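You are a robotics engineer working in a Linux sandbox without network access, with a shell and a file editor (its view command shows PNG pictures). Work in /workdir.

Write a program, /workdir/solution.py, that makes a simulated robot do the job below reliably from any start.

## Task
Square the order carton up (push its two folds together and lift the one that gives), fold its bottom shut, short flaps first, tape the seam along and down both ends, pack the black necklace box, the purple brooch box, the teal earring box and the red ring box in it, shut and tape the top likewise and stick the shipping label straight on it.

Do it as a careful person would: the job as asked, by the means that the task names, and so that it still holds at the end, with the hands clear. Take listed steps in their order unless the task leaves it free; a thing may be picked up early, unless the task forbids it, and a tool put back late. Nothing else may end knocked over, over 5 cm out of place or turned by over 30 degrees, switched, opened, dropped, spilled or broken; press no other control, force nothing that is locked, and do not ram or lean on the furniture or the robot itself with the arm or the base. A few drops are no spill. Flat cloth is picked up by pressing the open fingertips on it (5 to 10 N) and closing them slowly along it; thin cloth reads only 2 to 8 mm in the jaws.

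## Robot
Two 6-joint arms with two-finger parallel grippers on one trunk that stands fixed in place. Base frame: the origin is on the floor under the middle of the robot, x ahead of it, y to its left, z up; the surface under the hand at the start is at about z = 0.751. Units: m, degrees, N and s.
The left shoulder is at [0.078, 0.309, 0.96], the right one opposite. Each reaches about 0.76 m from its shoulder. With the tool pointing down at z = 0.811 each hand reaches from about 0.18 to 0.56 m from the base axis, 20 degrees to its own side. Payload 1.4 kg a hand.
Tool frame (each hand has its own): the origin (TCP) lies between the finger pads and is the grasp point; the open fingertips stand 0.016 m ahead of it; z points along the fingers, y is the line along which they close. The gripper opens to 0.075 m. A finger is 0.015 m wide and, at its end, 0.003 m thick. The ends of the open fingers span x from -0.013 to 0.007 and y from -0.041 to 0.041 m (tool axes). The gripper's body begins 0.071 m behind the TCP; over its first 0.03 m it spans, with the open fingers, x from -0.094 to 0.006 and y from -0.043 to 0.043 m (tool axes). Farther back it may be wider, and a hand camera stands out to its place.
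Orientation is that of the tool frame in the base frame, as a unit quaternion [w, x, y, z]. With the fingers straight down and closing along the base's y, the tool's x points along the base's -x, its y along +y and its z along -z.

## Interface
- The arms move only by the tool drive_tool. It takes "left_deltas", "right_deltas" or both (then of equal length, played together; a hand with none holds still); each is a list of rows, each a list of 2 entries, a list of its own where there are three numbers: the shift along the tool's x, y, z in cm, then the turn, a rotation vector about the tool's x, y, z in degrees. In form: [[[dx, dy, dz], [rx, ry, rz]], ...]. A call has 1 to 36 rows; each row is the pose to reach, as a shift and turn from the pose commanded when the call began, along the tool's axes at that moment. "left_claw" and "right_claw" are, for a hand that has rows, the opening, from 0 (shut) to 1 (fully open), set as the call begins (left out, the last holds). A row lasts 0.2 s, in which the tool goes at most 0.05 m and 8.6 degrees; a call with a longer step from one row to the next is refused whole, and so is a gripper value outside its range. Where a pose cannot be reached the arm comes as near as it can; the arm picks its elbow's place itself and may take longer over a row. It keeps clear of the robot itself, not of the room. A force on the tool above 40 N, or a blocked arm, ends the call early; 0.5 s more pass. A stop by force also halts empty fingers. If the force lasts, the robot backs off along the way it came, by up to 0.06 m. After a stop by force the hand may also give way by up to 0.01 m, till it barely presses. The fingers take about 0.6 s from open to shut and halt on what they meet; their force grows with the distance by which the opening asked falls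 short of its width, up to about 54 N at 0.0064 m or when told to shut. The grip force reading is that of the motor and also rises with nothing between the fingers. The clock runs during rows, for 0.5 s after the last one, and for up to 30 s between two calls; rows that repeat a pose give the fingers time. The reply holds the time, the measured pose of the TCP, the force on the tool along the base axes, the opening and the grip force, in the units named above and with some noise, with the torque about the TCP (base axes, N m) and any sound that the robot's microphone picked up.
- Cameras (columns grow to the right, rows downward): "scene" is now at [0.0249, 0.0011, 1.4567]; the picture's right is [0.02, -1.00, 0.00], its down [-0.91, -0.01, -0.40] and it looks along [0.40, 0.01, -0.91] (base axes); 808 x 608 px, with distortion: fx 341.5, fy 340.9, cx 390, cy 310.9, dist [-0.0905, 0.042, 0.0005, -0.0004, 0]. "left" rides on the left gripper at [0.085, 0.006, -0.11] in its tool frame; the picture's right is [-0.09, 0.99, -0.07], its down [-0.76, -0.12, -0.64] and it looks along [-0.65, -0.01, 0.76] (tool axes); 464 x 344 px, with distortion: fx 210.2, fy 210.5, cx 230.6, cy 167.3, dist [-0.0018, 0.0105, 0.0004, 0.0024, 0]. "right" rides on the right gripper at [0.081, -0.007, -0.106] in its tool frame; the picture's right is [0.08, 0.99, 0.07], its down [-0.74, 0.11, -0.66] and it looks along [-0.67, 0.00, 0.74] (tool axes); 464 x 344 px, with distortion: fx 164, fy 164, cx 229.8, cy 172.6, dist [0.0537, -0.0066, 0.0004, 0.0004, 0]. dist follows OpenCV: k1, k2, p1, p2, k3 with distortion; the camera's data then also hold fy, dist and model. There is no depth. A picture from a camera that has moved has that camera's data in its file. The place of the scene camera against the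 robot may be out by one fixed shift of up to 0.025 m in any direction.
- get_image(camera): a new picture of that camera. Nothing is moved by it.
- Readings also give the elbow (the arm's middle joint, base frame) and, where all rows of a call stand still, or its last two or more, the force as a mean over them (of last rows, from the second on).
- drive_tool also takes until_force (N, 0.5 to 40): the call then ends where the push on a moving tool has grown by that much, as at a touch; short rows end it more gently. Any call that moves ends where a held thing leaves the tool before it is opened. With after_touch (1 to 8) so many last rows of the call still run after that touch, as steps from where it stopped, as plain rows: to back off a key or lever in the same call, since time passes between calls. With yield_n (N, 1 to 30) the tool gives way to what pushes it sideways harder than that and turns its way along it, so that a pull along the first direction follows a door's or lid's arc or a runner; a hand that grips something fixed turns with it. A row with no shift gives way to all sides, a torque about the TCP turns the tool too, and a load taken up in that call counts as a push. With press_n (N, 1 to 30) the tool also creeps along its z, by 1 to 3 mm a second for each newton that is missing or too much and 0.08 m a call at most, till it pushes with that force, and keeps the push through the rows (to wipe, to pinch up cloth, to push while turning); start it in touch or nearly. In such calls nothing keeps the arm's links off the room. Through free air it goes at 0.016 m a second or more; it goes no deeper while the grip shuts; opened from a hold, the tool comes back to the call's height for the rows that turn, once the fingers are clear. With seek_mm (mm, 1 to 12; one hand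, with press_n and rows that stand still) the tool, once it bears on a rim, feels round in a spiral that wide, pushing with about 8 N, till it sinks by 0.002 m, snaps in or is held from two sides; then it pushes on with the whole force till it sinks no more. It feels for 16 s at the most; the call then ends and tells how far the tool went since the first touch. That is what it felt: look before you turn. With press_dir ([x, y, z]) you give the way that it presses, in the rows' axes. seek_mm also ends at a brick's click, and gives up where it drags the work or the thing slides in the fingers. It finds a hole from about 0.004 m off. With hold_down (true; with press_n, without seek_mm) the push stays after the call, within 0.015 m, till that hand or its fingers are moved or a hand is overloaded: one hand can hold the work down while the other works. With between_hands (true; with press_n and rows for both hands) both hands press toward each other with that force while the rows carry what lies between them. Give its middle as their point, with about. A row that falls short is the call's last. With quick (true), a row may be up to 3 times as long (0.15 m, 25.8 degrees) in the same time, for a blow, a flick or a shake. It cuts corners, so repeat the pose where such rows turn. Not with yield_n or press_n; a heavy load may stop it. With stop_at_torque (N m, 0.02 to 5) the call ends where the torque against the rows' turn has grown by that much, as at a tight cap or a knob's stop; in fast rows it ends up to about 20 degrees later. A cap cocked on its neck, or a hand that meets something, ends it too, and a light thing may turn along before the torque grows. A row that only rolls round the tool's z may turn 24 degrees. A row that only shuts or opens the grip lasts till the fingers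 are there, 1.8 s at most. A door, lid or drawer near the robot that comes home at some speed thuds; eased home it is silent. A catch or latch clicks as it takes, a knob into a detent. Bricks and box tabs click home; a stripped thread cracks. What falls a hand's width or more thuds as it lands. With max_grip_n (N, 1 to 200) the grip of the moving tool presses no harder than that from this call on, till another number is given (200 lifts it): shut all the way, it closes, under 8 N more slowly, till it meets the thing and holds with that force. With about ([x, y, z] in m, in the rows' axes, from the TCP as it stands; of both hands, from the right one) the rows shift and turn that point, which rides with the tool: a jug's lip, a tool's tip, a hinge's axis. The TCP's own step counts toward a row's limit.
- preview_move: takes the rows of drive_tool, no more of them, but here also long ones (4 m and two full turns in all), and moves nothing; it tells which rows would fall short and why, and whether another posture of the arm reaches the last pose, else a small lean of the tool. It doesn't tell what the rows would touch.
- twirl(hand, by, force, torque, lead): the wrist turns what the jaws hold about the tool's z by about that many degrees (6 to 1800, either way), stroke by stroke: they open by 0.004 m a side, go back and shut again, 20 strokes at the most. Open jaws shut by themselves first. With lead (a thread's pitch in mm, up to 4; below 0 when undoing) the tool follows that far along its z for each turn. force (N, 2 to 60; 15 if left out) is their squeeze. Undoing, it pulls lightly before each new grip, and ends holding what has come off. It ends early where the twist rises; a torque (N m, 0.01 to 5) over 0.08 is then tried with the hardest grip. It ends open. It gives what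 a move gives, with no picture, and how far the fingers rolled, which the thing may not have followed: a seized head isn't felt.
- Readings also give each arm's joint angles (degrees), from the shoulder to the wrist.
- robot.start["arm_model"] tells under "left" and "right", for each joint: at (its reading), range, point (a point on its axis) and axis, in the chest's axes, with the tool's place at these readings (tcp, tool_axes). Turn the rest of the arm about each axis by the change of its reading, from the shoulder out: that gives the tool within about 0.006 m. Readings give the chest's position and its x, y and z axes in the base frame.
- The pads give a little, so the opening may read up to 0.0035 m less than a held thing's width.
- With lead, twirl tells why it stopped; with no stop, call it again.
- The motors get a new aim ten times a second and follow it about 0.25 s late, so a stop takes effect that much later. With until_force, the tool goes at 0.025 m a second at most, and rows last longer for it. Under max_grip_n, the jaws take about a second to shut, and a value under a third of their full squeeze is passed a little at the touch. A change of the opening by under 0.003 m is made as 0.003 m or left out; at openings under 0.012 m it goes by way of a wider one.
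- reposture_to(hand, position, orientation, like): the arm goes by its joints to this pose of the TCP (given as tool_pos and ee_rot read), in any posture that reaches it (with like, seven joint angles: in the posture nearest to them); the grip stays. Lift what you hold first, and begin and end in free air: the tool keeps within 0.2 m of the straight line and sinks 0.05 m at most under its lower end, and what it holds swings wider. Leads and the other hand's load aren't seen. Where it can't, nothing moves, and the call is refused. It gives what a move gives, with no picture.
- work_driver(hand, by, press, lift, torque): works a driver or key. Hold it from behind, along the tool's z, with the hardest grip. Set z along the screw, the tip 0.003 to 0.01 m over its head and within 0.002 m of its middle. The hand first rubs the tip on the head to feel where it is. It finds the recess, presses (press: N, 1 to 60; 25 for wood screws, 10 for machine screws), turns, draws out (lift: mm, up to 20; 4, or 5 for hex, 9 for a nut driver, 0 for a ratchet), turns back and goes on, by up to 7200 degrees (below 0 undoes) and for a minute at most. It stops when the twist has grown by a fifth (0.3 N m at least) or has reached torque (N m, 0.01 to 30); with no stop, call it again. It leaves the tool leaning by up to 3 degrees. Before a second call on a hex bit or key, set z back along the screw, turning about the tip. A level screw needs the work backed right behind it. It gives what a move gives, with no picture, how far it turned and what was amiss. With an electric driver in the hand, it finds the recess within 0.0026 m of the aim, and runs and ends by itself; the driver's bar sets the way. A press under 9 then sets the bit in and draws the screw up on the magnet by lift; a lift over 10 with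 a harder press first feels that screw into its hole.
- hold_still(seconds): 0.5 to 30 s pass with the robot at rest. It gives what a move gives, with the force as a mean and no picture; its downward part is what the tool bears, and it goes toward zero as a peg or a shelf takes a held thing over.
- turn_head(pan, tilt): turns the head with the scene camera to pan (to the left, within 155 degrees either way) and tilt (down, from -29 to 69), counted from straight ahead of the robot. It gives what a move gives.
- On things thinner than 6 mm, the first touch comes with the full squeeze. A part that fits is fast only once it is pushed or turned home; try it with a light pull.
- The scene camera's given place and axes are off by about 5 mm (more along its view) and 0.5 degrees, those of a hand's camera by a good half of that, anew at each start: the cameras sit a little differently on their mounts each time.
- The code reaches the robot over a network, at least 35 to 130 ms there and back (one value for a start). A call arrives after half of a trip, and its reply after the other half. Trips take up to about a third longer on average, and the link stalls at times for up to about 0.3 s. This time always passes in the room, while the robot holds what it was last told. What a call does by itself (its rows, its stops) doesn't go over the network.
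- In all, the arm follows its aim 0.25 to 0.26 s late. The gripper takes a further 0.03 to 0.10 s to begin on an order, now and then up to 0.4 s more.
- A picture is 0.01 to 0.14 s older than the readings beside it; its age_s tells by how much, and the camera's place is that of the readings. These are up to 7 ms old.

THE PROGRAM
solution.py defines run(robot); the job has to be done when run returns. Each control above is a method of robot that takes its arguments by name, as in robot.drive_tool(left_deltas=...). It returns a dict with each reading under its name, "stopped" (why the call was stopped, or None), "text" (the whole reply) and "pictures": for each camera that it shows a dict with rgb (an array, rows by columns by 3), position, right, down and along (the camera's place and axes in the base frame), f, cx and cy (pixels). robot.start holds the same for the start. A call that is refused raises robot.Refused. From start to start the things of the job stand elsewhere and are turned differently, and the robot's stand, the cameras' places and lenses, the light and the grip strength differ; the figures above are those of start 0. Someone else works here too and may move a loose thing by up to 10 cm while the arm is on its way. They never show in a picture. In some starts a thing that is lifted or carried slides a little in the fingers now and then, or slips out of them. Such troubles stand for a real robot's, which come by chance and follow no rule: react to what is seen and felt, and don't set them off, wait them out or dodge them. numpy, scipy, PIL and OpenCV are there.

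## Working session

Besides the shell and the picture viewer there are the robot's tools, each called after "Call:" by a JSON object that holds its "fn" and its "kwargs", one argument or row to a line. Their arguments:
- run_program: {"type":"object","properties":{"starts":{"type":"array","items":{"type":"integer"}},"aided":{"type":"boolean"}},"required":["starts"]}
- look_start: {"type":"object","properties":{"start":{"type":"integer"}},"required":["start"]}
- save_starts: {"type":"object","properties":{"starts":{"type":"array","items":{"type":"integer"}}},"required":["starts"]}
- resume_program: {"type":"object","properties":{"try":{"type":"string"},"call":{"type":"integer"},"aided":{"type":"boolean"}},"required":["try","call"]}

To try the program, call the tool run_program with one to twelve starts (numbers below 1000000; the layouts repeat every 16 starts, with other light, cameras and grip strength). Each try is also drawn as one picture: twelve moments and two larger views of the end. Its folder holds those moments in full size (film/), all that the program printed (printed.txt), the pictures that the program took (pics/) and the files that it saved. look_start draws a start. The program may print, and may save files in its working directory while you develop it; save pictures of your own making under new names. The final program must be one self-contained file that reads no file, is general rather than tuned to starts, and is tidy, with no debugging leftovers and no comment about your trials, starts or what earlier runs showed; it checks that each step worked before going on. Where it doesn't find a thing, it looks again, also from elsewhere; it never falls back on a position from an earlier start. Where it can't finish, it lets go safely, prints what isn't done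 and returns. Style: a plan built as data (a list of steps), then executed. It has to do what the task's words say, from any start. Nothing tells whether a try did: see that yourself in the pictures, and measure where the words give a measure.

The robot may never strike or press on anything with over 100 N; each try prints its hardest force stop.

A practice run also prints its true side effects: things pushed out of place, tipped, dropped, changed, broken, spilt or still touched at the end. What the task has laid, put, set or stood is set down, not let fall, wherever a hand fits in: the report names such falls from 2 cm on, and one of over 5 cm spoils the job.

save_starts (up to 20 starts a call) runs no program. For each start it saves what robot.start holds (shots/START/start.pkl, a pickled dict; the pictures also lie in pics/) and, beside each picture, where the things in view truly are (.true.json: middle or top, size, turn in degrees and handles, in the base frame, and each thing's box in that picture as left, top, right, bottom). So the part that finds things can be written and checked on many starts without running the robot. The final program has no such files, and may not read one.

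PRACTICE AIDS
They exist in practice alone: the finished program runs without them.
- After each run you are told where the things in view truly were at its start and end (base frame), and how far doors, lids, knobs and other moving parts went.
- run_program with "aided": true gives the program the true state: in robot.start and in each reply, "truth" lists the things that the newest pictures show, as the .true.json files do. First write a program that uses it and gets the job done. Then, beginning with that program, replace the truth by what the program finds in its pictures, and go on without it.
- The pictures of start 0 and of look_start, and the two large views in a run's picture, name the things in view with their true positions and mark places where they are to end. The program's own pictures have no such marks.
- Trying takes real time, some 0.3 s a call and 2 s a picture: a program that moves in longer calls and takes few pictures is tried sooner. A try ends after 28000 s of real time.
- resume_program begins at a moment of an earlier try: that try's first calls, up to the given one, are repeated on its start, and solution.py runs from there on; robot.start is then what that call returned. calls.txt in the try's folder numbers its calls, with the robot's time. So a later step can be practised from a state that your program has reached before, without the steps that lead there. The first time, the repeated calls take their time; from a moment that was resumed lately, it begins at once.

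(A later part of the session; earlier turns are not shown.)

```bash
cd /workdir && cat dev/kin.py dev/rig.py
```

```text
import math

import cv2
import numpy as np
from scipy.sparse import csr_matrix
from scipy.spatial.distance import cdist
from scipy.spatial.transform import Rotation as Rot

X, Y, Z = np.eye(3)
HANDS = ("left", "right")
FULL_GAP = 0.075
TIP = np.array([0.0, 0.0, 0.015])


def cross(a, b):
    return np.array([a[1] * b[2] - a[2] * b[1], a[2] * b[0] - a[0] * b[2], a[0] * b[1] - a[1] * b[0]])


def unit(v):
    v = np.asarray(v, float)
    return v / np.linalg.norm(v)


def turn(axis, deg):
    """Rotation matrix about an axis."""
    x, y, z = unit(axis)
    k = np.array([[0, -z, y], [z, 0, -x], [-y, x, 0]])
    a = math.radians(deg)
    return np.eye(3) + math.sin(a) * k + (1 - math.cos(a)) * k @ k


def frame(z, x=None, y=None):
    """Tool axes (as columns) from the fingers' direction and one more axis."""
    z = unit(z)
    if x is None:
        x = cross(y, z)
    x = unit(np.asarray(x, float) - np.dot(x, z) * z)
    return np.column_stack([x, cross(z, x), z])


def from_quat(q):
    return Rot.from_quat([q[1], q[2], q[3], q[0]]).as_matrix()


def to_quat(R):
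    x, y, z, w = Rot.from_matrix(R).as_quat()
    return [float(w), float(x), float(y), float(z)]


def rotvec(R):
    return np.degrees(Rot.from_matrix(R).as_rotvec())


def from_rotvec(v):
    return Rot.from_rotvec(np.radians(v)).as_matrix()


class Kinematics:
    """Closed-form model of one arm. Joints: yaw, shoulder, elbow, pitch, swing, roll."""

    UPPER, FORE, BEND = 0.264, math.hypot(0.245, 0.06), math.degrees(math.atan2(0.06, 0.245))
    OUT, WRIST, TOOL = 0.02, 0.074, np.array([0.044, 0.0, 0.1663])
    R0 = np.array([[0.0, 0, 1], [0, 1, 0], [-1, 0, 0]])
    LOW = np.array([-148.0, -88, 2, -88, -88, -118])
    HIGH = np.array([148.0, 118, 175, 88, 88, 118])
    MASS = np.array([0.0, 1.2, 0.85, 0.45, 0.35, 0.55])

    def __init__(self, hand):
        self.side = 1 if hand == "left" else -1
        self.base = np.array([0.06, 0.3 * self.side, 0.96])

    def from_reading(self, j):
        s = self.side
        return np.array([-s * j[0], j[1], j[3], j[4], s * (j[5] - 90), -s * j[6]])

    def links(self, q):
        """Shoulder, elbow, pitch joint, wrist centre, TCP and the tool's axes."""
        A = turn(Z, q[0])
        shoulder = self.base + A[:, 0] * self.OUT
        elbow = shoulder + A @ turn(Y, q[1])[:, 2] * self.UPPER
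        pitch = elbow + A @ turn(Y, q[1] + q[2] - self.BEND)[:, 2] * self.FORE
        B = A @ turn(Y, q[1] + q[2] - 90 + q[3])
        wrist = pitch + B[:, 0] * self.WRIST
        R = B @ turn(Z, q[4]) @ turn(X, q[5]) @ self.R0
        return shoulder, elbow, pitch, wrist, wrist + R @ self.TOOL, R

    def pose(self, q):
        return self.links(q)[4:]

    def joints(self, p, R):
        """Joint angles for a pose. Where the arm is too short, the elbow's is under BEND."""
        w = p - R @ self.TOOL - self.base
        yaw = math.atan2(w[1], w[0])
        c, s = math.cos(yaw), math.sin(yaw)
        M = np.array([[c, s, 0], [-s, c, 0], [0, 0, 1]]) @ R @ self.R0.T
        swing = math.asin(max(-1, min(1, M[1, 0])))
        phi = math.atan2(-M[2, 0], M[0, 0])
        roll = math.atan2(-M[1, 2], M[1, 1])
        r = math.hypot(w[0], w[1]) - self.OUT - self.WRIST * math.cos(phi)
        h = w[2] + self.WRIST * math.sin(phi)
        k = (r * r + h * h - self.UPPER ** 2 - self.FORE ** 2) / (2 * self.UPPER * self.FORE)
        e = math.acos(max(k, -1)) if k < 1 else 2 * (1 - k)
        shoulder = math.atan2(r, h) - math.atan2(self.FORE * math.sin(e), self.UPPER + self.FORE * k)
        q = np.degrees([yaw, shoulder, e, phi, swing, roll])
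        q[2] += self.BEND
        q[3] = (q[3] - q[1] - q[2] + 270) % 360 - 180
        return q

    def margin(self, p, R, zero=0.0):
        """Degrees that the tightest joint has to spare; below zero the pose is out of reach."""
        q = self.joints(p, R)
        return float(min((q - zero - self.LOW).min(), (self.HIGH - q + zero).min(), (q[2] - self.BEND) / 2 - 4))

    def axes(self, q):
        """A point on each joint's axis, and its direction."""
        shoulder, elbow, pitch, wrist, _, R = self.links(q)
        across = turn(Z, q[0])[:, 1]
        return (np.array([self.base, shoulder, elbow, pitch, wrist, wrist]),
                np.array([Z, across, across, across, cross(wrist - pitch, across) / self.WRIST, R[:, 2]]))

    def jacobian(self, q, point):
        """Motion (m, rad) of a point on the tool per radian of each joint."""
        origins, axes = self.axes(q)
        return np.vstack([np.cross(axes, point - origins).T, axes.T])

    def weight(self, q):
        """Rough torque of the arm's own weight about each joint."""
        origins, axes = self.axes(q)
        middles = np.vstack([origins[:1], (origins[1:4] + origins[2:5]) / 2, origins[5] + np.outer([0.03, 0.08], axes[5])])
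        carried = np.cumsum(self.MASS[::-1])[::-1, None]
        moment = np.cumsum((self.MASS[:, None] * middles)[::-1], 0)[::-1] - carried * origins
        return 9.81 * (axes[:, 1] * moment[:, 0] - axes[:, 0] * moment[:, 1])


class Trouble(Exception):
    """A step cannot go on."""


def blend(a, b, s):
    return a[0] + s * (b[0] - a[0]), from_rotvec(s * rotvec(b[1] @ a[1].T)) @ a[1]


def apart(a, b):
    return np.linalg.norm(a[0] - b[0]), math.degrees(math.acos(min(1, (np.sum(a[1] * b[1]) - 1) / 2)))


class Arm:
    """One arm: its readings, what they mean in the room, and what to command to get somewhere.

    The joints have zero errors, sag and play (so the tool is not where it is read), and they
    stick (so the reading trails the command). Both are taken out here.
    """

    USUAL = np.array([0.0, 10, 95, 75, 0, 0])
    SAG = np.array([0.0, 0.045, 0.04, 0.5, 0.45, 0.0])
    PLAY = np.array([0.14, 0.03, 0.03, 0.03, 0.05, 0.05])
    STICK = np.array([0.24, 0.2, 0.21, 0.33, 0.36, 0.42])
    STICK_PER_NM = np.array([0.03, 0.066, 0.07, 0.15, 0.25, 0.2])
    GIVE = np.degrees(1 / np.array([80.0, 80, 80, 10, 10, 10]))

    def __init__(self, hand, start):
        self.hand = hand
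        self.kin = Kinematics(hand)
        self.zero, self.shift = np.zeros(6), np.zeros(3)
        self.stick = np.ones(6)
        self.way = np.zeros(6)
        self.push, self.at = np.zeros(3), TIP
        self.weight, self.weight_at = 0.0, TIP
        self.read(start)
        model = start.get("arm_model")
        self.want = self.kin.from_reading(model[hand]["at"]) if model else self.q
        self.sent = self.kin.pose(self.want)
        self.claw = self.gap / FULL_GAP

    def read(self, reply):
        h = self.hand
        self.q = self.kin.from_reading(reply[h + "_joint angles"])
        self.force = np.array(reply.get(h + "_mean force", reply[h + "_wrist_force"]), float)
        self.gap = reply[h + "_finger_gap"]

    def set_errors(self, zero, shift):
        """The joints' zero errors, and by how much the tool is misplaced in the usual posture."""
        self.zero = zero
        self.shift = shift + self.kin.pose(self.USUAL)[0] - self.kin.pose(self.USUAL + zero)[0]

    def true_pose(self, q, way):
        p, R = self.kin.pose(q + self.zero + self.SAG * self.kin.weight(q) - self.PLAY * way)
        return p + self.shift, R

    @property
    def pose(self):
        """Where the tool is."""
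        return self.true_pose(self.bent, self.way)

    @property
    def bent(self):
        return self.q - self.SAG * self.strain(self.q, self.push)

    def strain(self, q, push):
        """Joint torques that bear the load and make the point `at` of the tool exert a force."""
        return self.levers(q, self.at) @ push + self.levers(q, self.weight_at)[:, 2] * self.weight

    def levers(self, q, point):
        p, R = self.kin.pose(q + self.zero)
        return self.kin.jacobian(q + self.zero, p + R @ point)[:3].T

    @property
    def felt(self):
        """The force that the point `at` exerts, judged by how far the joints give."""
        lag = self.lag(self.q)
        torque = (self.kin.joints(*self.sent) - self.q - 0.7 * self.way * lag) / self.GIVE - self.strain(self.q, np.zeros(3))
        trust = self.GIVE / lag
        return np.linalg.lstsq(self.levers(self.q, self.at) * trust[:, None], torque * trust, rcond=None)[0]

    @property
    def aim(self):
        """Where the tool was told to be."""
        return self.true_pose(self.want, 0)

    def joints(self, pose):
        """The reading at which the tool truly has this pose."""
        q = self.kin.joints(pose[0] - self.shift, pose[1])
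        if q[2] < self.kin.BEND:
            raise Trouble(f"the {self.hand} arm is too short for a move")
        return q - self.zero - self.SAG * self.kin.weight(q)

    def margin(self, pose):
        return self.kin.margin(pose[0] - self.shift, pose[1], self.zero)

    def lag(self, q):
        return self.stick * (self.STICK + self.STICK_PER_NM * np.abs(self.kin.weight(q) - self.strain(q, self.push)))

    def commands(self, path, pushes=None):
        """Poses to command so that the readings follow a path of joint angles while the tool pushes."""
        poses = []
        for q, self.push in zip(path, pushes or [self.push] * len(path)):
            self.way = np.clip(self.way + (q - self.want) / 0.08, -1, 1)
            self.want = q
            lead = q + self.way * (self.lag(q) + self.PLAY) + (self.GIVE + self.SAG) * self.strain(q, self.push)
            within = np.clip(lead, self.kin.LOW + 0.3, self.kin.HIGH - 0.3)
            if np.abs(within - lead).max() > 4:
                raise Trouble(f"a joint of the {self.hand} arm would pass its end")
            poses.append(self.kin.pose(within))
        return poses


class Rig:
    """Moves of both arms, given as true poses in the base frame."""

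    def __init__(self, robot):
        self.robot = robot
        self.arm = {h: Arm(h, robot.start) for h in HANDS}
        self.mount = {c: np.zeros(6) for c in ("scene",) + HANDS}
        self.reply = robot.start

    def take(self, reply):
        self.reply = reply
        for arm in self.arm.values():
            arm.read(reply)
        return reply

    def send(self, poses, claws, **options):
        """One call of drive_tool. Returns why it was stopped, or None."""
        for h, path in poses.items():
            p0, R0 = self.arm[h].sent
            options[h + "_deltas"] = [[(100 * R0.T @ (p - p0)).tolist(), rotvec(R0.T @ R).tolist()] for p, R in path]
            if h in claws:
                options[h + "_claw"] = self.arm[h].claw = float(np.clip(claws[h], 0, 1))
            if any(d > 0.049 or a > 8.5 for d, a in map(apart, [(p0, R0)] + path, path)):
                options["quick"] = True
        reply = self.take(self.robot.drive_tool(**options))
        for h, path in poses.items():
            self.arm[h].sent = path[-1]
        after_call(self, options, reply)
        stopped = reply["stopped"] or ("out of reach" in reply["text"] and "out of reach") or None
        if stopped:
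            for h in poses:
                self.regain(h)
        return stopped

    def regain(self, hand):
        """After a stop the commanded pose is unknown: command the present one afresh."""
        arm = self.arm[hand]
        arm.want, arm.way, arm.push = arm.q, np.zeros(6), np.zeros(3)
        arm.sent = arm.kin.pose(arm.q)
        try:
            self.take(self.robot.reposture_to(hand=hand, position=arm.sent[0].tolist(), orientation=to_quat(arm.sent[1]),
                                              like=list(self.reply[hand + "_joint angles"])))
            after_call(self, {hand + "_deltas": 0}, self.reply)
        except self.robot.Refused as e:
            log("regain refused", e)

    def play(self, paths, claws=None, push=None, **options):
        """Follow lists of joint angles, one per row."""
        n = max(len(path) for path in paths.values())
        before = {h: (self.arm[h].want, self.arm[h].way, self.arm[h].push) for h in paths}
        try:
            poses = {h: self.arm[h].commands(list(path) + [path[-1]] * (n - len(path)), (push or {}).get(h)) for h, path in paths.items()}
        except Trouble:
            for h, state in before.items():
                self.arm[h].want, self.arm[h].way, self.arm[h].push = state
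            raise
        for i in range(0, n, 36):
            stopped = self.send({h: path[i:i + 36] for h, path in poses.items()}, {} if i else claws or {}, **options)
            if stopped:
                return stopped
        return None

    def line(self, goals, step=0.025, claws=None, rest=0, spin=7.5, push=None, **options):
        """Straight moves through lists of poses; the hands pass their k-th poses together.

        push gives the force that a hand exerts at each pose, or at the last one.
        """
        goals = {h: g if isinstance(g, list) else [g] for h, g in goals.items()}
        legs = max(len(g) for g in goals.values())
        goals = {h: [self.arm[h].aim] + g + g[-1:] * (legs - len(g)) for h, g in goals.items()}
        rows = [max(1, *(math.ceil(max(d / step, a / spin) - 0.05) for d, a in (apart(*g[k:k + 2]) for g in goals.values())))
                for k in range(legs)]
        marks = [(k, (i + 1) / n) for k, n in enumerate(rows) for i in range(n)] + [(legs - 1, 1.0)] * rest
        paths = {h: [self.arm[h].joints(blend(g[k], g[k + 1], s)) for k, s in marks] for h, g in goals.items()}
        pushes = {}
        for h, force in (push or {}).items():
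            if isinstance(force, list):
                force = [self.arm[h].push] + force
                pushes[h] = [force[k] + s * (force[k + 1] - force[k]) for k, s in marks]
            else:
                pushes[h] = list(np.linspace(self.arm[h].push, force, len(marks) + 1)[1:])
        return self.play(paths, claws, pushes, **options)

    def swing(self, goals, claws=None, step=0.05, spin=16):
        """Moves through free air that are straight in the joints; goals are poses or joint angles."""
        goals = {h: g if isinstance(g, list) else [g] for h, g in goals.items()}
        paths = {h: [self.arm[h].want] for h in goals}
        for k in range(max(len(g) for g in goals.values())):
            to = {h: g[min(k, len(g) - 1)] for h, g in goals.items()}
            to = {h: self.arm[h].joints(g) if isinstance(g, tuple) else g for h, g in to.items()}
            n = 1
            for h in goals:
                poses = [self.arm[h].kin.pose(q) for q in np.linspace(paths[h][-1], to[h], 7)]
                n = max(n, *(math.ceil(6 * max(d / step, a / spin)) for d, a in map(apart, poses, poses[1:])))
            for h in goals:
                paths[h] += list(np.linspace(paths[h][-1], to[h], n + 1)[1:])
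        return self.play({h: path[1:] for h, path in paths.items()}, claws)

    def settle(self, *hands, within=0.0012, tries=2):
        """In free air, take out what sticking joints have left of the last move."""
        for _ in range(tries):
            poses = {}
            for h in hands:
                arm = self.arm[h]
                miss = arm.want + arm.PLAY * arm.way - arm.q
                if np.linalg.norm(arm.kin.pose(arm.q + miss)[0] - arm.kin.pose(arm.q)[0]) > within:
                    lag, lead = arm.lag(arm.q), arm.kin.joints(*arm.sent) - arm.q
                    moving = np.abs(miss) > 0.08
                    way = np.sign(miss)
                    lead = np.where(moving, miss + np.where(lead * way > 0.6 * lag, lead, 0.85 * way * lag), lead)
                    poses[h] = [arm.kin.pose(np.clip(arm.q + np.clip(lead, -2.5, 2.5), arm.kin.LOW + 0.3, arm.kin.HIGH - 0.3))]
            if not poses or self.send(poses, {}):
                return

    def grip(self, claws, rows=1, **options):
        return self.send({h: [self.arm[h].sent] * rows for h in claws}, claws, **options)

    def look(self, camera):
        """A picture, with the camera's place put right."""
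        reply = self.robot.get_image(camera=camera)
        view = View(reply["pictures"][camera])
        view.camera = camera
        if camera in HANDS:
            view.reading = self.arm[camera].bent, self.arm[camera].way
        self.correct(view)
        after_look(self, view, reply)
        return view

    def correct(self, view):
        p, R = view.given
        slip = self.mount[view.camera]
        p, R = p + R @ slip[:3], R @ from_rotvec(slip[3:])
        if view.camera in HANDS:
            arm, (q, way) = self.arm[view.camera], view.reading
            (p0, R0), (p1, R1) = arm.kin.pose(q), arm.true_pose(q, way)
            p, R = p1 + R1 @ R0.T @ (p - p0), R1 @ R0.T @ R
            view.tool = p1, R1
        view.p, view.R = p, R
```

```bash
cd /workdir && cat dev/room.py dev/dbg.py
```

```text
# ---------------------------------------------------------------- shapes and clearances


def block(centre, axes, size):
    """A box as one row of numbers: middle, axes, half sizes."""
    return np.r_[centre, np.ravel(axes), np.asarray(size) / 2]


def distances(points, blocks):
    """Distance of each point from the nearest block; below zero inside one."""
    axes = blocks[:, 3:12].reshape(-1, 3, 3)
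    over = np.abs(points @ axes - np.einsum("ni,nij->nj", blocks[:, :3], axes)[:, None]) - blocks[:, None, 12:]
    outside = np.maximum(over, 0)
    return (np.sqrt(np.einsum("nmi,nmi->nm", outside, outside)) + np.minimum(over.max(2), 0)).min(0)


def skin(sections, spacing=0.011):
    """Points on a body given by its sections (z, x from, x to, y from, y to)."""
    points = []
    for a, b in zip(sections, sections[1:]):
        for z, x0, x1, y0, y1 in np.linspace(a, b, math.ceil(np.abs(np.subtract(a, b)).max() / spacing) + 1):
            xs, ys = (np.linspace(lo, hi, math.ceil((hi - lo) / spacing) + 1) for lo, hi in ((x0, x1), (y0, y1)))
            points += [(x, y, z) for x in xs for y in ys if x in (x0, x1) or y in (y0, y1)]
    return np.unique(np.round(points, 5), axis=0)


FINGER = skin([(0.015, -0.008, 0.007, 0, 0.003), (0, -0.02, 0.007, 0, 0.006), (-0.02, -0.04, 0.007, 0, 0.012),
               (-0.038, -0.06, 0.007, 0, 0.021), (-0.052, -0.095, 0.007, 0, 0.03)])
PALM = skin([(-0.057, -0.095, 0.007, -0.045, 0.045), (-0.085, -0.095, 0.007, -0.045, 0.045)], 0.016)
KNOBS = np.array([(-0.044, 0, z, 0.031) for z in (-0.1, -0.125, -0.15, -0.175)]
                 + [(x, 0, -0.122, 0.012) for x in (0, 0.02, 0.04, 0.06)] + [(0.095, 0, -0.123, 0.021)])


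def hand_balls(pose, gap):
    """The gripper and its camera as balls (x, y, z, radius)."""
    finger = FINGER + [0, gap / 2, 0]
    points = np.vstack([finger, finger * [1, -1, 1], PALM])
    balls = np.vstack([np.c_[points, np.zeros(len(points))], KNOBS])
    balls[:, :3] = balls[:, :3] @ pose[1].T + pose[0]
    return balls


def link_balls(kin, q):
    """Upper arm, forearm and wrist as balls."""
    shoulder, elbow, pitch, wrist, _, _ = kin.links(q)
    across = turn(Z, q[0])[:, 1]
    corner = elbow + 0.06 * turn(across, kin.BEND - 90) @ unit(pitch - elbow)
    motor = wrist + 0.055 * cross(wrist - pitch, across) / kin.WRIST
    return np.vstack([np.linspace(np.r_[a, ra], np.r_[b, rb], n) for a, ra, b, rb, n in (
        ((shoulder + elbow) / 2, 0.04, elbow, 0.05, 4), (corner, 0.045, pitch, 0.04, 8), (pitch, 0.042, motor, 0.042, 3),
        (wrist, 0.036, motor, 0.042, 2))])


def filled(blocks, spacing=0.025):
    """Points all over some blocks."""
    points = []
    for b in blocks:
        grid = np.meshgrid(*(np.linspace(-h, h, math.ceil(2 * h / spacing) + 1) if h > 0.002 else [0] for h in b[12:]))
        points.append(b[:3] + np.reshape(grid, (3, -1)).T @ b[3:12].reshape(3, 3).T)
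    return np.vstack(points)


def tune(cost, usual, spread, rounds=7, batch=30):
    """The values near the usual ones for which a cost is least, and that cost."""
    usual, spread = np.array(usual, float), np.array(spread, float)
    dice = np.random.default_rng(0)
    tried = [(cost(usual), np.zeros(len(usual)))]
    width = np.full(len(usual), 1.2)
    for k in range(rounds if tried[0][0] > 0.02 else 0):
        for _ in range(batch if k else 2 * batch):
            x = tried[dice.integers(min(len(tried), 4)) if k else 0][1] + width * dice.standard_normal(len(usual))
            if k == 0 or 0.1 * x @ x < tried[3][0]:
                tried.append((cost(usual + x * spread) + 0.1 * x @ x, x))
        tried.sort(key=lambda t: t[0])
        width = 0.4 * width + 0.4 * np.std([x for _, x in tried[:6]], 0)
    total, x = tried[0]
    return usual + x * spread, total - 0.1 * x @ x


class Room:
    """What stands around, and moves that keep clear of it."""

    def __init__(self, rig, level):
        self.rig, self.level = rig, level
        self.things = {"table": [block([0.9, 0, level - 0.1], np.eye(3), [1.6, 3, 0.2])],
                       "robot": [block([0.035, 0, 0.85], np.eye(3), [0.23, 0.85, 0.086]),
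                                 block([-0.04, 0, 1.2], np.eye(3), [0.08, 0.08, 0.62]),
                                 block([0.02, 0, 1.46], np.eye(3), [0.14, 0.16, 0.12])]}
        self.load = {h: np.zeros((0, 3)) for h in HANDS}

    def blocks(self, skip=()):
        return np.vstack([b for name, b in self.things.items() if name not in skip])

    def carry(self, hand, name):
        """From now on a thing rides with a hand."""
        p, R = self.rig.arm[hand].pose
        self.load[hand] = (filled(self.things.pop(name)) - p) @ R

    def drop(self, hand):
        self.load[hand] = np.zeros((0, 3))

    def balls(self, hand, q, gap=None):
        arm = self.rig.arm[hand]
        p, R = pose = arm.true_pose(q, 0)
        load = self.load[hand] @ R.T + p
        return np.vstack([link_balls(arm.kin, q + arm.zero) + np.r_[arm.shift, 0], np.c_[load, np.zeros(len(load))],
                          hand_balls(pose, arm.gap if gap is None else gap)])

    @staticmethod
    def between(a, b):
        """Clearance between two arms."""
        a, b = (s[(s[:, 3] > 0) | (np.arange(len(s)) % 3 == 0)] for s in (a, b))
        return (cdist(a[:, :3], b[:, :3]) - a[:, 3:] - b[:, 3]).min() - 0.012

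    def other(self, hand):
        hand = HANDS[1 - HANDS.index(hand)]
        return self.balls(hand, self.rig.arm[hand].want)

    def squeeze(self, poses, gap, blocks, want=0.02, snug=None):
        """How awkward some hands' poses are: 0 with room and reach to spare, about 4 with none.

        The whole arm should keep `want` from the blocks; `snug` ones may be near the fingertips.
        """
        cost, shapes = 0.0, []
        for hand, pose in poses.items():
            arm = self.rig.arm[hand]
            spare = arm.margin(pose)
            cost += 4 * max(0, 1 - spare / 12) ** 2
            if spare <= 0:
                cost += 8
                continue
            balls = self.balls(hand, arm.joints(pose), gap[hand] if isinstance(gap, dict) else gap)
            shapes.append(balls)
            cost += 4 * max(0, 1 - (distances(balls[:, :3], blocks) - balls[:, 3]).min() / want) ** 2
            if snug is not None:
                behind = np.clip(np.abs((balls[:, :3] - pose[0]) @ pose[1][:, 2] - TIP[2]) / 4 - 0.007, -0.005, 0.012)
                cost += 4 * max(0, (behind + balls[:, 3] - distances(balls[:, :3], snug)).max() / 0.012) ** 2
        if len(shapes) == 2:
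            cost += 4 * max(0, 1 - self.between(*shapes) / 0.025) ** 2
        return cost

    def route(self, hand, goal, gap):
        """Joint angles to pass on a clear way to the goal."""
        arm, blocks, other = self.rig.arm[hand], self.blocks(), self.other(hand)

        def clearance(q):
            balls = self.balls(hand, q, gap)
            return min((distances(balls[:, :3], blocks) - balls[:, 3]).min(), self.between(balls, other))

        def length(a, b):
            return np.linalg.norm((a - b) * [0.008, 0.008, 0.007, 0.0045, 0.0035, 0.0025])

        ends = [(q, clearance(q) - 0.003) for q in (arm.want, goal)]

        def clear(a, b):
            n = 2 + int(length(a, b) / 0.025)
            for s in sorted(np.arange(1, n + 1), key=lambda i: -(i & -i) - n * (i == n)):
                q = a + (b - a) * s / n
                if clearance(q) < min(0.03, *(c + 0.1 * length(q, e) for e, c in ends)):
                    return False
            return True

        if clear(arm.want, goal):
            return [goal]
        dice = np.random.default_rng(0)
        trees = [[arm.want]], [[goal]]
        found = []
        for k in range(1500):
            q = arm.want + dice.random() * (goal - arm.want) + [0, -8, -4, 0, 0, 0]
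            q = np.clip(q + dice.standard_normal(6) * min(12 + k / 8, 35), arm.kin.LOW + 5, arm.kin.HIGH - 5)
            links = []
            for tree in trees:
                near = min(tree, key=lambda chain: length(chain[-1], q) + 0.05 * len(chain))
                for stop in (q, near[-1] + (q - near[-1]) * min(0.5, 0.08 / length(q, near[-1]))):
                    if stop[2] > 20 and clear(near[-1], stop):
                        tree.append(near + [stop])
                        links += [tree[-1]] if stop is q else []
                        break
            if len(links) == 2:
                found.append(links[0] + links[1][-2::-1])
                if len(found) == 5:
                    break
        if not found:
            raise Trouble(f"the {hand} arm finds no clear way")
        return min(found, key=lambda chain: sum(map(length, chain, chain[1:])))[1:]

    def go(self, hand, goal, claw=None):
        """Through free air to a pose or to joint angles."""
        arm = self.rig.arm[hand]
        goal = arm.joints(goal) if isinstance(goal, tuple) else np.array(goal, float)
        gap = max(arm.gap, FULL_GAP * (claw or 0))
        for _ in range(2):
            step = 0.035 if len(self.load[hand]) else 0.05
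            if not self.rig.swing({hand: self.route(hand, goal, gap)}, {} if claw is None else {hand: claw}, step):
                return
        raise Trouble(f"the {hand} arm was stopped on its way")


# ---------------------------------------------------------------- the things of the job

LENGTH, WIDTH, DEPTH, FLAP, CARD = 0.21, 0.145, 0.095, 0.073, 0.003


class Carton:
    """The carton's place and shape.

    Its x runs along the long walls and its z toward the end being worked on (end 0).
    Sides 0 and 2 are the long ones. Flap angles count inward from straight on.
    """

    def __init__(self, p, R, skew=90.0, flaps=0.0):
        self.p, self.R, self.skew = np.array(p, float), R, skew
        self.flaps = np.zeros((2, 4)) + flaps

    def corners(self):
        """The middles of the four creases between the walls; 0 and 2 are the two folds."""
        u, d = self.R[:, 0] * LENGTH / 2, self.R @ turn(Z, self.skew)[:, 0] * WIDTH / 2
        return self.p + np.array([-u - d, u - d, u + d, d - u])

    def side(self, i):
        """The middle of a wall's inner face, the way it runs and the way out."""
        corners = self.corners()
        a, b = corners[i % 4], corners[(i + 1) % 4]
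        along = unit(b - a)
        return (a + b) / 2, along, cross(along, self.R[:, 2])

    def hinge(self, i, end=0):
        middle, _, out = self.side(i)
        return middle + out * CARD / 2 + self.R[:, 2] * (1 - 2 * end) * (DEPTH / 2 - 0.0035 * (i % 2))

    def flap(self, i, end=0, angle=None):
        """The way from a flap's hinge to its free edge, and the way its outer face looks."""
        a = math.radians(self.flaps[end, i] if angle is None else angle)
        up, out = self.R[:, 2] * (1 - 2 * end), self.side(i)[2]
        return up * math.cos(a) - out * math.sin(a), up * math.sin(a) + out * math.cos(a)

    def blocks(self):
        """Four walls, the four flaps of end 0, the four of end 1."""
        walls, flaps = [], [[], []]
        for i in range(4):
            middle, along, out = self.side(i)
            span = (LENGTH, WIDTH)[i % 2]
            walls.append(block(middle + out * CARD / 2, np.c_[along, self.R[:, 2], out], [span, DEPTH - 0.007 * (i % 2), CARD]))
            for end in (0, 1):
                run, face = self.flap(i, end)
                flaps[end].append(block(self.hinge(i, end) + run * FLAP / 2, np.c_[along, run, face], [span - 0.005, FLAP, CARD]))
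        return np.array(walls + flaps[0] + flaps[1])


class Gun:
    """The tape gun. Its origin is the middle of the roll; x runs from the handle to the nose, z to the hub."""

    ROLLER, TEETH, HANDLE = np.array([0.1025, -0.0585, 0]), np.array([0.093, -0.033, 0]), np.array([-0.125, -0.025, 0])

    def __init__(self, p, R):
        self.p, self.R = p, R

    def at(self, local):
        return self.p + self.R @ local

    def blocks(self):
        return np.array([block(self.at(self.HANDLE), self.R, [0.135, 0.024, 0.04]),
                         block(self.at([0.072, -0.035, 0]), self.R @ turn(Z, -38), [0.1, 0.034, 0.058])]
                        + [block(self.p, self.R @ turn(Z, a), [0.105, 0.052, 0.058]) for a in (0, 45, 90, 135)])

import os, pickle, time, json
np.set_printoptions(precision=3, suppress=True, linewidth=200)
_LOG = open('log.txt', 'w') if '/runs/' in os.getcwd() else None
_CALLS = []
TRUTH = {}
_N = [0, 0]
def log(*a):
    print(*a, file=_LOG, flush=True)
def note_truth(reply):
    for t in reply.get('truth') or []:
        TRUTH[t['name']] = t
_LAST = {}
def carton_state(reply):
    s = []
    for t in reply.get('truth') or []:
        n = t['name']
        if n in ('order carton back wall', 'order carton right wall') and any(o['name'] == 'order carton left wall' for o in reply['truth']): continue
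        if 'now' in t: w = '%s=%s' % (''.join(w[0] for w in n.split()[2:]) if 'back' not in n else 'k' + ''.join(w[0] for w in n.split()[3:]), ('%.1f' if 1 < abs(t['now']) < 4 else '%.0f') % t['now']); w = w.replace('=-0', '=0')
        elif n == 'order carton': w = 'C%s y%g t%g' % (t['centre'], t['yaw'], t['tilt'])
        elif n in ('red tape gun', 'shipping label'): w = '%s%s y%g t%g' % (n.split()[-1], t['centre'], t['yaw'], t['tilt'])
        else: continue
        if _LAST.get(n, w.split('=')[0] + '=0') != w: s.append(w.replace(', ', ','))
        _LAST[n] = w
    return ' '.join(sorted(s))
class Counted:
    def __init__(s, robot, n0=0): s._r = robot; s.start = robot.start; s.Refused = robot.Refused; _N[0] = n0
    def __getattr__(s, k):
        f = getattr(s._r, k)
        def g(**kw):
            _N[0] += 1
            return f(**kw)
        return g
def _i(v): return '[' + ' '.join('%d' % round(x) for x in v) + ']'
def after_call(rig, call, reply):
    if not _LOG: return
    note_truth(reply)
    _CALLS.append(dict(n=_N[0], call=call, reply={k: v for k, v in reply.items() if k != 'pictures'}, arms={h: dict(a.__dict__, kin=None) for h, a in rig.arm.items()}))
    with open('calls.pkl', 'ab') as f: pickle.dump(_CALLS[-1], f)
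    s = '#%d t=%.0f' % (_N[0], reply['clock'])
    for h, a in rig.arm.items():
        if h + '_deltas' in call:
            s += ' %s%s e%s f%s g%.1f' % (h[0], _i(1000 * a.pose[0]), _i(1000 * (a.pose[0] - a.aim[0])), _i(a.felt), 1000 * a.gap)
    extra = [l for l in reply['text'].split('\n') if not l.startswith(('left_', 'right_', 'clock', 'chest', 'head pan', 'left joints', 'right joints'))]
    log(s, ' / '.join(extra), carton_state(reply))
def after_look(rig, view, reply):
    if not _LOG: return
    note_truth(reply)
    name = '%03d%s' % (_N[0], view.camera[0])
    cv2.imwrite(name + '.png', np.ascontiguousarray(view.rgb[..., ::-1]))
    pickle.dump(dict(view=dict(view.__dict__, rgb=None), truth=reply.get('truth'), arms={h: dict(a.__dict__, kin=None) for h, a in rig.arm.items()}), open(name + '.pkl', 'wb'))
    log('PIC', name, carton_state(reply))
def checkpoint(rig, name, **extra):
    if not _LOG: return
    pickle.dump(dict(n=_N[0], mount=rig.mount, arms={h: dict(a.__dict__, kin=None) for h, a in rig.arm.items()}, truth=TRUTH, extra=extra), open('ck%d.pk' % _N[0], 'wb'))
    log('CHECKPOINT', name, _N[0])
def restore(robot, run, n, base=(7, 40)):
    import glob
    f = glob.glob('/workdir/runs/%03d_*/ck%d.pk' % (run, n))
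    d = pickle.load(open((f or glob.glob('/workdir/runs/%03d_*/ck%d.pk' % base))[0], 'rb'))
    if not f:
        f = open(glob.glob('/workdir/runs/%03d_*/calls.pkl' % run)[0], 'rb')
        while True:
            c = pickle.load(f); d['truth'].update({t['name']: t for t in c['reply'].get('truth') or []})
            if c['n'] == n: d['arms'] = c['arms']; break
    r = Counted(robot, n)
    if 'left_joint angles' not in r.start: r.start = r.hold_still(seconds=0.5)
    rig = Rig(r); rig.mount = d['mount']; TRUTH.update(d['truth'])
    for h, a in rig.arm.items(): a.__dict__.update({k: v for k, v in d['arms'][h].items() if k != 'kin'})
    if hasattr(type(robot), 'DRY'): robot.adopt(rig, d['truth'])
    return rig, d['extra']
DOWN = frame(-Z, -X)
def lean(hand, p, pitch, roll=0):
    """tool leaning out in the arm's own plane"""
    d = np.array(p)[:2] - Kinematics(hand).base[:2]
    return turn(Z, math.degrees(math.atan2(d[1], d[0]))) @ turn(Y, -pitch) @ DOWN @ turn(Z, roll)
def wall(): return TRUTH['order carton left wall']['now']
OFF = np.array([-.0035, .0005, -.0025])
def folds(z0):
    T = TRUTH
    u = turn(Z, T['order carton']['yaw']) @ X; v = np.cross(Z, u)
    A = np.array(T['order carton']['centre']) + OFF - 0.105 * u; A[2] = z0
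    return A, u, v
def wait(g, s):
    r = g.take(g.robot.hold_still(seconds=s)); note_truth(r); log('wait', s, carton_state(r))
def bye(g):
    g.robot.turn_head(pan=150, tilt=-25)
def vp(arm, eye, target, low=0.8, off=22):
    best = None
    for r in range(0, 360, 10):
        d = np.array(target) - eye
        R = turn(d, r) @ frame(d, x=[0.3, 0.2, 1]) @ turn(Y, off); pose = np.array(eye) - R @ [0.083, 0, -0.108], R
        m = min(arm.margin(pose), 30) - abs(arm.joints(pose)[5]) * 0.05 if arm.margin(pose) > -80 else -99
        if pose[0][2] > low and (best is None or m > best[0]): best = m, pose
    if best[0] < 0: log('VP margin', best[0], eye)
    return best[1]
def piv(n): return np.array(TRUTH['order carton ' + n]['pivot']) + OFF
def axis(n): return unit(TRUTH['order carton ' + n]['axis'])
def true_carton(g, work='bottom'):
    """carton from the truth in the last reply"""
    T = {t['name'][13:]: t for t in g.reply.get('truth') or TRUTH.values() if 'pivot' in t}
    names = ['front', 'right', 'back', 'left']; th = 90
    for n in ('left wall', 'right wall', 'back wall'):
        if n in T: th = T[n]['now'] if n[0] != 'b' else 180 - T[n]['now']
    m = Carton([0, 0, 0], np.eye(3), th); a, b, P, Q = [], [], [], []
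    for i, s in enumerate(names):
        if s + ' wall' in T: a.append(Z); b.append(T[s + ' wall']['axis'])
        for e, en in enumerate(('bottom', 'top')):
            n = f'{s} {en} flap'
            m.flaps[e, i] = TRUTH.get('order carton ' + n, {'now': 0})['now']
            if n in T: a.append(m.side(i)[1] * (2 * e - 1)); b.append(T[n]['axis']); P.append(m.hinge(i, e)); Q.append(T[n]['pivot'])
    P, Q = np.array(P), np.array(Q)
    R = Rot.align_vectors(np.vstack([b, 10 * (Q - Q.mean(0))]), np.vstack([a, 10 * (P - P.mean(0))]))[0].as_matrix()
    p = Q.mean(0) - R @ P.mean(0) + OFF
    if work == 'bottom': return Carton(p, R, th, m.flaps)
    return Carton(p, R @ turn(X, 180), 180 - th, m.flaps[::-1][:, [2, 1, 0, 3]])
def true_gun():
    t = TRUTH['red tape gun']; R = turn(Z, t['yaw'])
    return Gun(np.array(t['centre']) + OFF + R @ [0.039, 0.008, 0], R)
def true_room(g, z0):
    room = Room(g, z0)
    for n, t in TRUTH.items():
        if n.endswith(' box') or 'label' in n: room.things[n] = [block(np.array(t['centre']) + OFF, turn(Z, t['yaw']), t['size'])]
    if 'red tape gun' in TRUTH: room.things['gun'] = true_gun().blocks()
    room.things['back'] = [block([TRUTH['label feeder']['centre'][0] + 0.31, 0, z0 + 0.2], np.eye(3), [0.4, 2, 0.4])]
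    return room
def bearing(v): return math.degrees(math.atan2(v[1], v[0]))
def sweep(g, ps, **k): return g.line({h: [p[h] for p in ps] for h in ps[0]}, **{'step': 0.02, **k})
```

```bash
cd /workdir && cat dev/prim.py && echo ------- && cat dev/exp21.py && echo ------- && cat dev/exp22.py && echo ------- && cat dev/exp23.py
```

```text
def turn_carton(g, room, c, place, yaw):
    K = np.array([[bearing(c.R[:, 0]), *c.p[:2]], [yaw, *place]])
    def state(s):
        k = K[0] + s * (K[1] - K[0]); return Carton([*k[1:], c.p[2]], turn(Z, k[0]), c.skew, c.flaps)
    def at(x, s, up=0):
        m = state(s); u = m.R[:, 0]
        return {h: (m.hinge(i) + (FLAP - 0.012 + up) * Z + u * x[2 + k], turn(cross(u, Z), x[k]) @ frame(-Z, x=-u)) for k, (h, i) in enumerate((('left', 2),))}
    blocks = room.blocks(['carton'])
    x, k = tune(lambda x: sum(room.squeeze(at(x, s, 0.04), 0.04, blocks) for s in (0, 1)), [35, 5, -0.02, 0.02], [15, 15, 0.015, 0.015], 4, 15); log('turn', x, k)
    for h in HANDS[:1]: room.go(h, at(x, 0, 0.045)[h], 0.5)
    sweep(g, [at(x, 0)]); g.grip({h: 0 for h in HANDS[:1]})
    sweep(g, [at(x, s, 0.025) for s in np.linspace(0, 1, 7)] + [at(x, 1)]); g.grip({h: 0.3 for h in HANDS[:1]}); sweep(g, [at(x, 1, 0.04)])
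def long_flaps(g, room, c):
    u = c.R[:, 0]
    def at(x, a, r=0.06, out=0):
        P = {}
        for k, (h, i) in enumerate((('left', 2), ('right', 0))):
            run, face = c.flap(i, 0, a); n = c.side(i)[2]
            R = turn(cross(Z, n), x[2 + k]) @ turn(Z, x[4 + k]) @ turn(cross(u, Z), x[k]) @ frame(-Z, x=-u)
            P[h] = c.hinge(i) + r * run + (0.004 + out) * face - R @ TIP, R
        return P
    blocks = room.blocks(['carton'])
    x, k = tune(lambda x: sum(room.squeeze(p, 0.0, blocks) for p in (at(x, 0, 0.09, 0.015), at(x, 90))), [40, 20, 20, 28, -20, 0], [15, 15, 8, 8, 15, 15], 5, 20); log('long', x, k)
    for h in HANDS: room.go(h, at(x, 0, 0.095, 0.015)[h], 0)
    sweep(g, [at(x, 0, 0.06, 0.015), at(x, 0)])
    for As in (np.linspace(6, 30, 5), np.linspace(40, 60, 3), np.linspace(70, 90, 3)):
        sweep(g, [at(x, a, 0.06 - a / 90 * 0.008) for a in As], push={h: [-c.flap(i, 0, a)[1] * 5 * min(1, a / 15) for a in As] for h, i in (('left', 2), ('right', 0))})
    g.look('scene')
    sweep(g, [at(x, b) for b in np.linspace(85, 30, 6)], push={h: 0 * Z for h in HANDS})
    g.line({h: (g.arm[h].aim[0] - 0.04 * g.arm[h].aim[1][:, 2], g.arm[h].aim[1]) for h in HANDS})
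def take_gun(g, room, G):
    A = g.arm['right']; local = np.array([-0.078, -0.025, -0.008]), turn(Y, -25) @ frame(-Z, x=X)
    for a in range(0, 35):
        pose = G.at(local[0]), turn(Z, a) @ G.R @ local[1]; above = pose[0] + 0.07 * Z, pose[1]
        if min(A.margin(pose), A.margin(above)) > 3: break
    log('askew', a)
    room.go('right', above, 0.8); g.line({'right': pose}, step=0.015); g.grip({'right': 0}, rows=4)
    A.at = local[1].T @ (G.ROLLER - local[0]); A.weight_at = local[1].T @ ([-0.005, -0.012, 0] - local[0]); A.weight = 4
    g.line({'right': (pose[0] + 0.12 * Z, pose[1])}, step=0.015)

def gunR(t, tilt):
    c = cross(Z, t); a = turn(c, 45 - tilt) @ unit(-t - Z); return np.c_[a, cross(c, a), c]
def news(g):
    for t in g.reply.get('truth') or []:
        if 'tape' in t['name'] and 'gun' not in t['name']: log('  T', t)
-------
def long_flaps(g, room, c):
    u = c.R[:, 0]; GAP = 0.032
    def left(x, a, r, out=0):
        run, face = c.flap(2, 0, a); R = turn(Z, x[1]) @ turn(cross(u, Z), x[0]) @ frame(-Z, x=-u)
        return c.hinge(2) + r * run + (0.0015 + out) * face + x[5] * u - R @ [0.007, GAP / 2, 0.015], R
    def right(x, a, r, out=0):
        run, face = c.flap(0, 0, a); n = c.side(0)[2]
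        R = turn(cross(Z, n), x[2]) @ turn(Z, x[3]) @ turn(cross(u, Z), x[4]) @ frame(-Z, x=-u)
        return c.hinge(0) + (r + 0.002) * run + (0.004 + out) * face + (x[5] + 0.03) * u - R @ TIP, R
    blocks = room.blocks(['carton'])
    x, k = tune(lambda x: sum(room.squeeze(p, {'left': GAP, 'right': 0}, blocks) for p in ({'left': left(x, 0, 0.095), 'right': right(x, 0, 0.09, 0.015)}, {'left': left(x, 90, 0.059), 'right': right(x, 90, 0.048)})),
                [50, -10, 40, 0, 0, -0.05], [10, 10, 8, 15, 10, 0.008], 5, 20); log('long', x, k)
    room.go('left', left(x, 0, 0.095, 0.014), GAP / FULL_GAP); room.go('right', right(x, 0, 0.09, 0.015), 0)
    g.line({'left': [left(x, 0, 0.042, 0.012), left(x, 0, 0.042)], 'right': [right(x, 0, 0.06, 0.015), right(x, 0, 0.06)]})
    flat = np.array([1, 1, 0])
    for As in (np.linspace(6, 42, 6), np.linspace(50, 90, 5)):
        F = [-c.flap(0, 0, a)[1] * 5 * min(1, a / 15) for a in As]
        g.line({'left': left(x, 8, 0.042), 'right': [right(x, a, 0.06 - a / 90 * 0.012) for a in As]}, push={'right': F, 'left': [-f * flat for f in F]})
    pin = right(x, 90, 0.048)
    g.line({'left': [left(x, 0, 0.045, 0.004), left(x, 0, 0.06)], 'right': pin}, step=0.006, push={'right': -9 * Z})
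    more = np.zeros(3); L = g.arm['left']
    for a in (15, 28, 40, 55, 72, 90):
        F = -c.flap(2, 0, a)[1] * 5 + more
        g.line({'right': pin, 'left': left(x, a, 0.06 - 0.003 * a / 90)}, step=0.007, push={'left': F, 'right': -0.6 * F * flat - 9 * Z})
        more = np.clip(more + L.felt - F, -3, 3)
    g.look('scene')
    g.line({'left': L.aim, 'right': pin}, rest=3, push={'left': -13 * Z, 'right': 0 * Z})
    g.line({'right': [(pin[0] + 0.015 * Z, pin[1]), right(x, 90, -0.02, 0.05)]})
def run(robot):
    g, ex = restore(robot, 26, 103); z0 = ex['z0']; g.look('scene')
    room = true_room(g, z0); c = true_carton(g); room.things['carton'] = c.blocks()
    long_flaps(g, room, c); g.look('scene'); g.look('left')
    if true_carton(g).flaps[0, 2] < 80 and not hasattr(type(robot), 'DRY'): return bye(g)
    c.flaps[0] = 90; room.things['carton'] = c.blocks()
    take_gun(g, room, true_gun())
    checkpoint(g, 'gun', z0=z0)
    bye(g)
-------
def gunR(t, tilt):
    c = cross(Z, t); a = turn(c, 45 - tilt) @ unit(-t - Z); return np.c_[a, cross(c, a), c]
def news(g):
    for t in g.reply.get('truth') or []:
        if 'tape' in t['name'] and 'gun' not in t['name']: log('  T', t)
def run(robot):
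    g, ex = restore(robot, 28, 125); z0 = ex['z0']; g.look('scene')
    room = true_room(g, z0); c = true_carton(g); room.things['carton'] = c.blocks()
    A = g.arm['right']; G = true_gun(); p, R = A.pose
    A.at = R.T @ (G.at(G.ROLLER) - p); RG = G.R.T @ R; log(A.at, rotvec(RG.T @ turn(Y, -25) @ frame(-Z, x=X)))
    room.carry('right', 'gun')
    t = -c.R[:, 0]; top = c.p + (DEPTH / 2 + 0.002) * Z
    def at(s, z, tilt):
        R = gunR(t, tilt) @ RG; return top + s * t + z * Z - R @ A.at, R
    def where():
        p, R = A.pose; d = p + R @ A.at - top; k = cross(Z, t)
        log('   roller s %.0f c %.0f z %.0f' % (1000 * d @ t, 1000 * d @ k, 1000 * d[2]), 'F', np.round([A.felt @ t, A.felt @ k, A.felt[2]], 1)); news(g)
    def mv(ps, F, **k):
        g.line({'right': [at(*p) for p in ps]}, push={'right': F[0] * t + F[1] * Z}, **{'step': 0.006, **k}); where()
    room.go('right', at(-0.155, -0.045, 85)); where(); g.look('scene')
    mv([(-0.12, -0.045, 85)], (0, 0)); mv([(-0.12, -0.045, 85)], (3, 0), rest=2)
    mv([(-0.12, -0.02, 85)], (3, 1)); mv([(-0.12, 0.0, 85)], (3, 1)); mv([(-0.1165, 0.0085, 85)], (3, -1.5), step=0.003); mv([(-0.105, 0.012, 85)], (2, -4), step=0.003); g.look('scene')
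    mv([(-0.08, 0.012, 85)], (2, -4)); mv([(-0.03, 0.012, 85)], (2, -4)); g.look('scene'); g.look('left'); g.look('right')
    checkpoint(g, 'taping', z0=z0, RG=RG, c=c.__dict__)
    bye(g)
-------
def run(robot):
    g, ex = restore(robot, 29, 140); z0 = ex['z0']; RG = ex['RG']; c = Carton(**ex['c'])
    room = true_room(g, z0); room.things['carton'] = c.blocks(); del room.things['gun']
    A, L = g.arm['right'], g.arm['left']
    t = -c.R[:, 0]; top = c.p + (DEPTH / 2 + 0.002) * Z; n = c.R[:, 1]
    def at(s, z, tilt):
        R = gunR(t, tilt) @ RG; return top + s * t + z * Z - R @ A.at, R
    def where():
        p, R = A.pose; d = p + R @ A.at - top; k = cross(Z, t); a = (R @ RG.T)[:, 0]
        log('   roller s %.0f c %.0f z %.0f tilt %.0f' % (1000 * d @ t, 1000 * d @ k, 1000 * d[2], math.degrees(math.atan2(-a[2], -a @ t))), 'F', np.round([A.felt @ t, A.felt @ k, A.felt[2]], 1)); news(g)
    def mv(ps, F, **k):
        g.line({'right': [at(*p) for p in ps]}, push={'right': F[0] * t + F[1] * Z}, **{'step': 0.006, **k}); where()
    lane = np.array([block(top + 0.15 * Z, c.R, [0.6, 0.06, 0.3])])
    def side(x):
        R = turn(Z, x[0]) @ turn(cross(-n, Z), x[1]) @ frame(-Z, x=n)
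        return top + 0.058 * n + 0.02 * t - R @ [0.007, 0, 0.015], R
    x, k = tune(lambda x: room.squeeze({'left': side(x)}, 0.01, room.blocks(['carton'])) + room.squeeze({'left': side(x)}, 0.01, lane, 0.015), [25, 60], [15, 8]); log(x, k)
    g.line({'left': L.aim, 'right': at(-0.005, 0.012, 85)}, rest=2, push={'left': 0 * Z, 'right': -6 * Z})
    S = side(x); g.line({'left': [(L.aim[0] + 0.015 * Z, L.aim[1]), (S[0] + 0.015 * Z, S[1]), S]}); g.line({'left': S}, rest=2, push={'left': -9 * Z})
    mv([(0.095, 0.012, 50)], (0.3, -4), step=0.012); mv([(0.108, 0.012, 30)], (0, -4), step=0.003); g.look('scene')
    mv([(0.1175, 0.0085, 25)], (-2, -2), step=0.003); mv([(0.121, 0, 22)], (-3, 0), step=0.003); mv([(0.121, -0.03, 22)], (-3, 0)); mv([(0.121, -0.06, 22)], (-3, 0)); g.look('scene')
    checkpoint(g, 'down', **ex)
    for tilt in (35, 45, 52): mv([(0.121, -0.06, tilt)], (-3, 0))
    g.look('scene'); g.look('left')
    bye(g)
```

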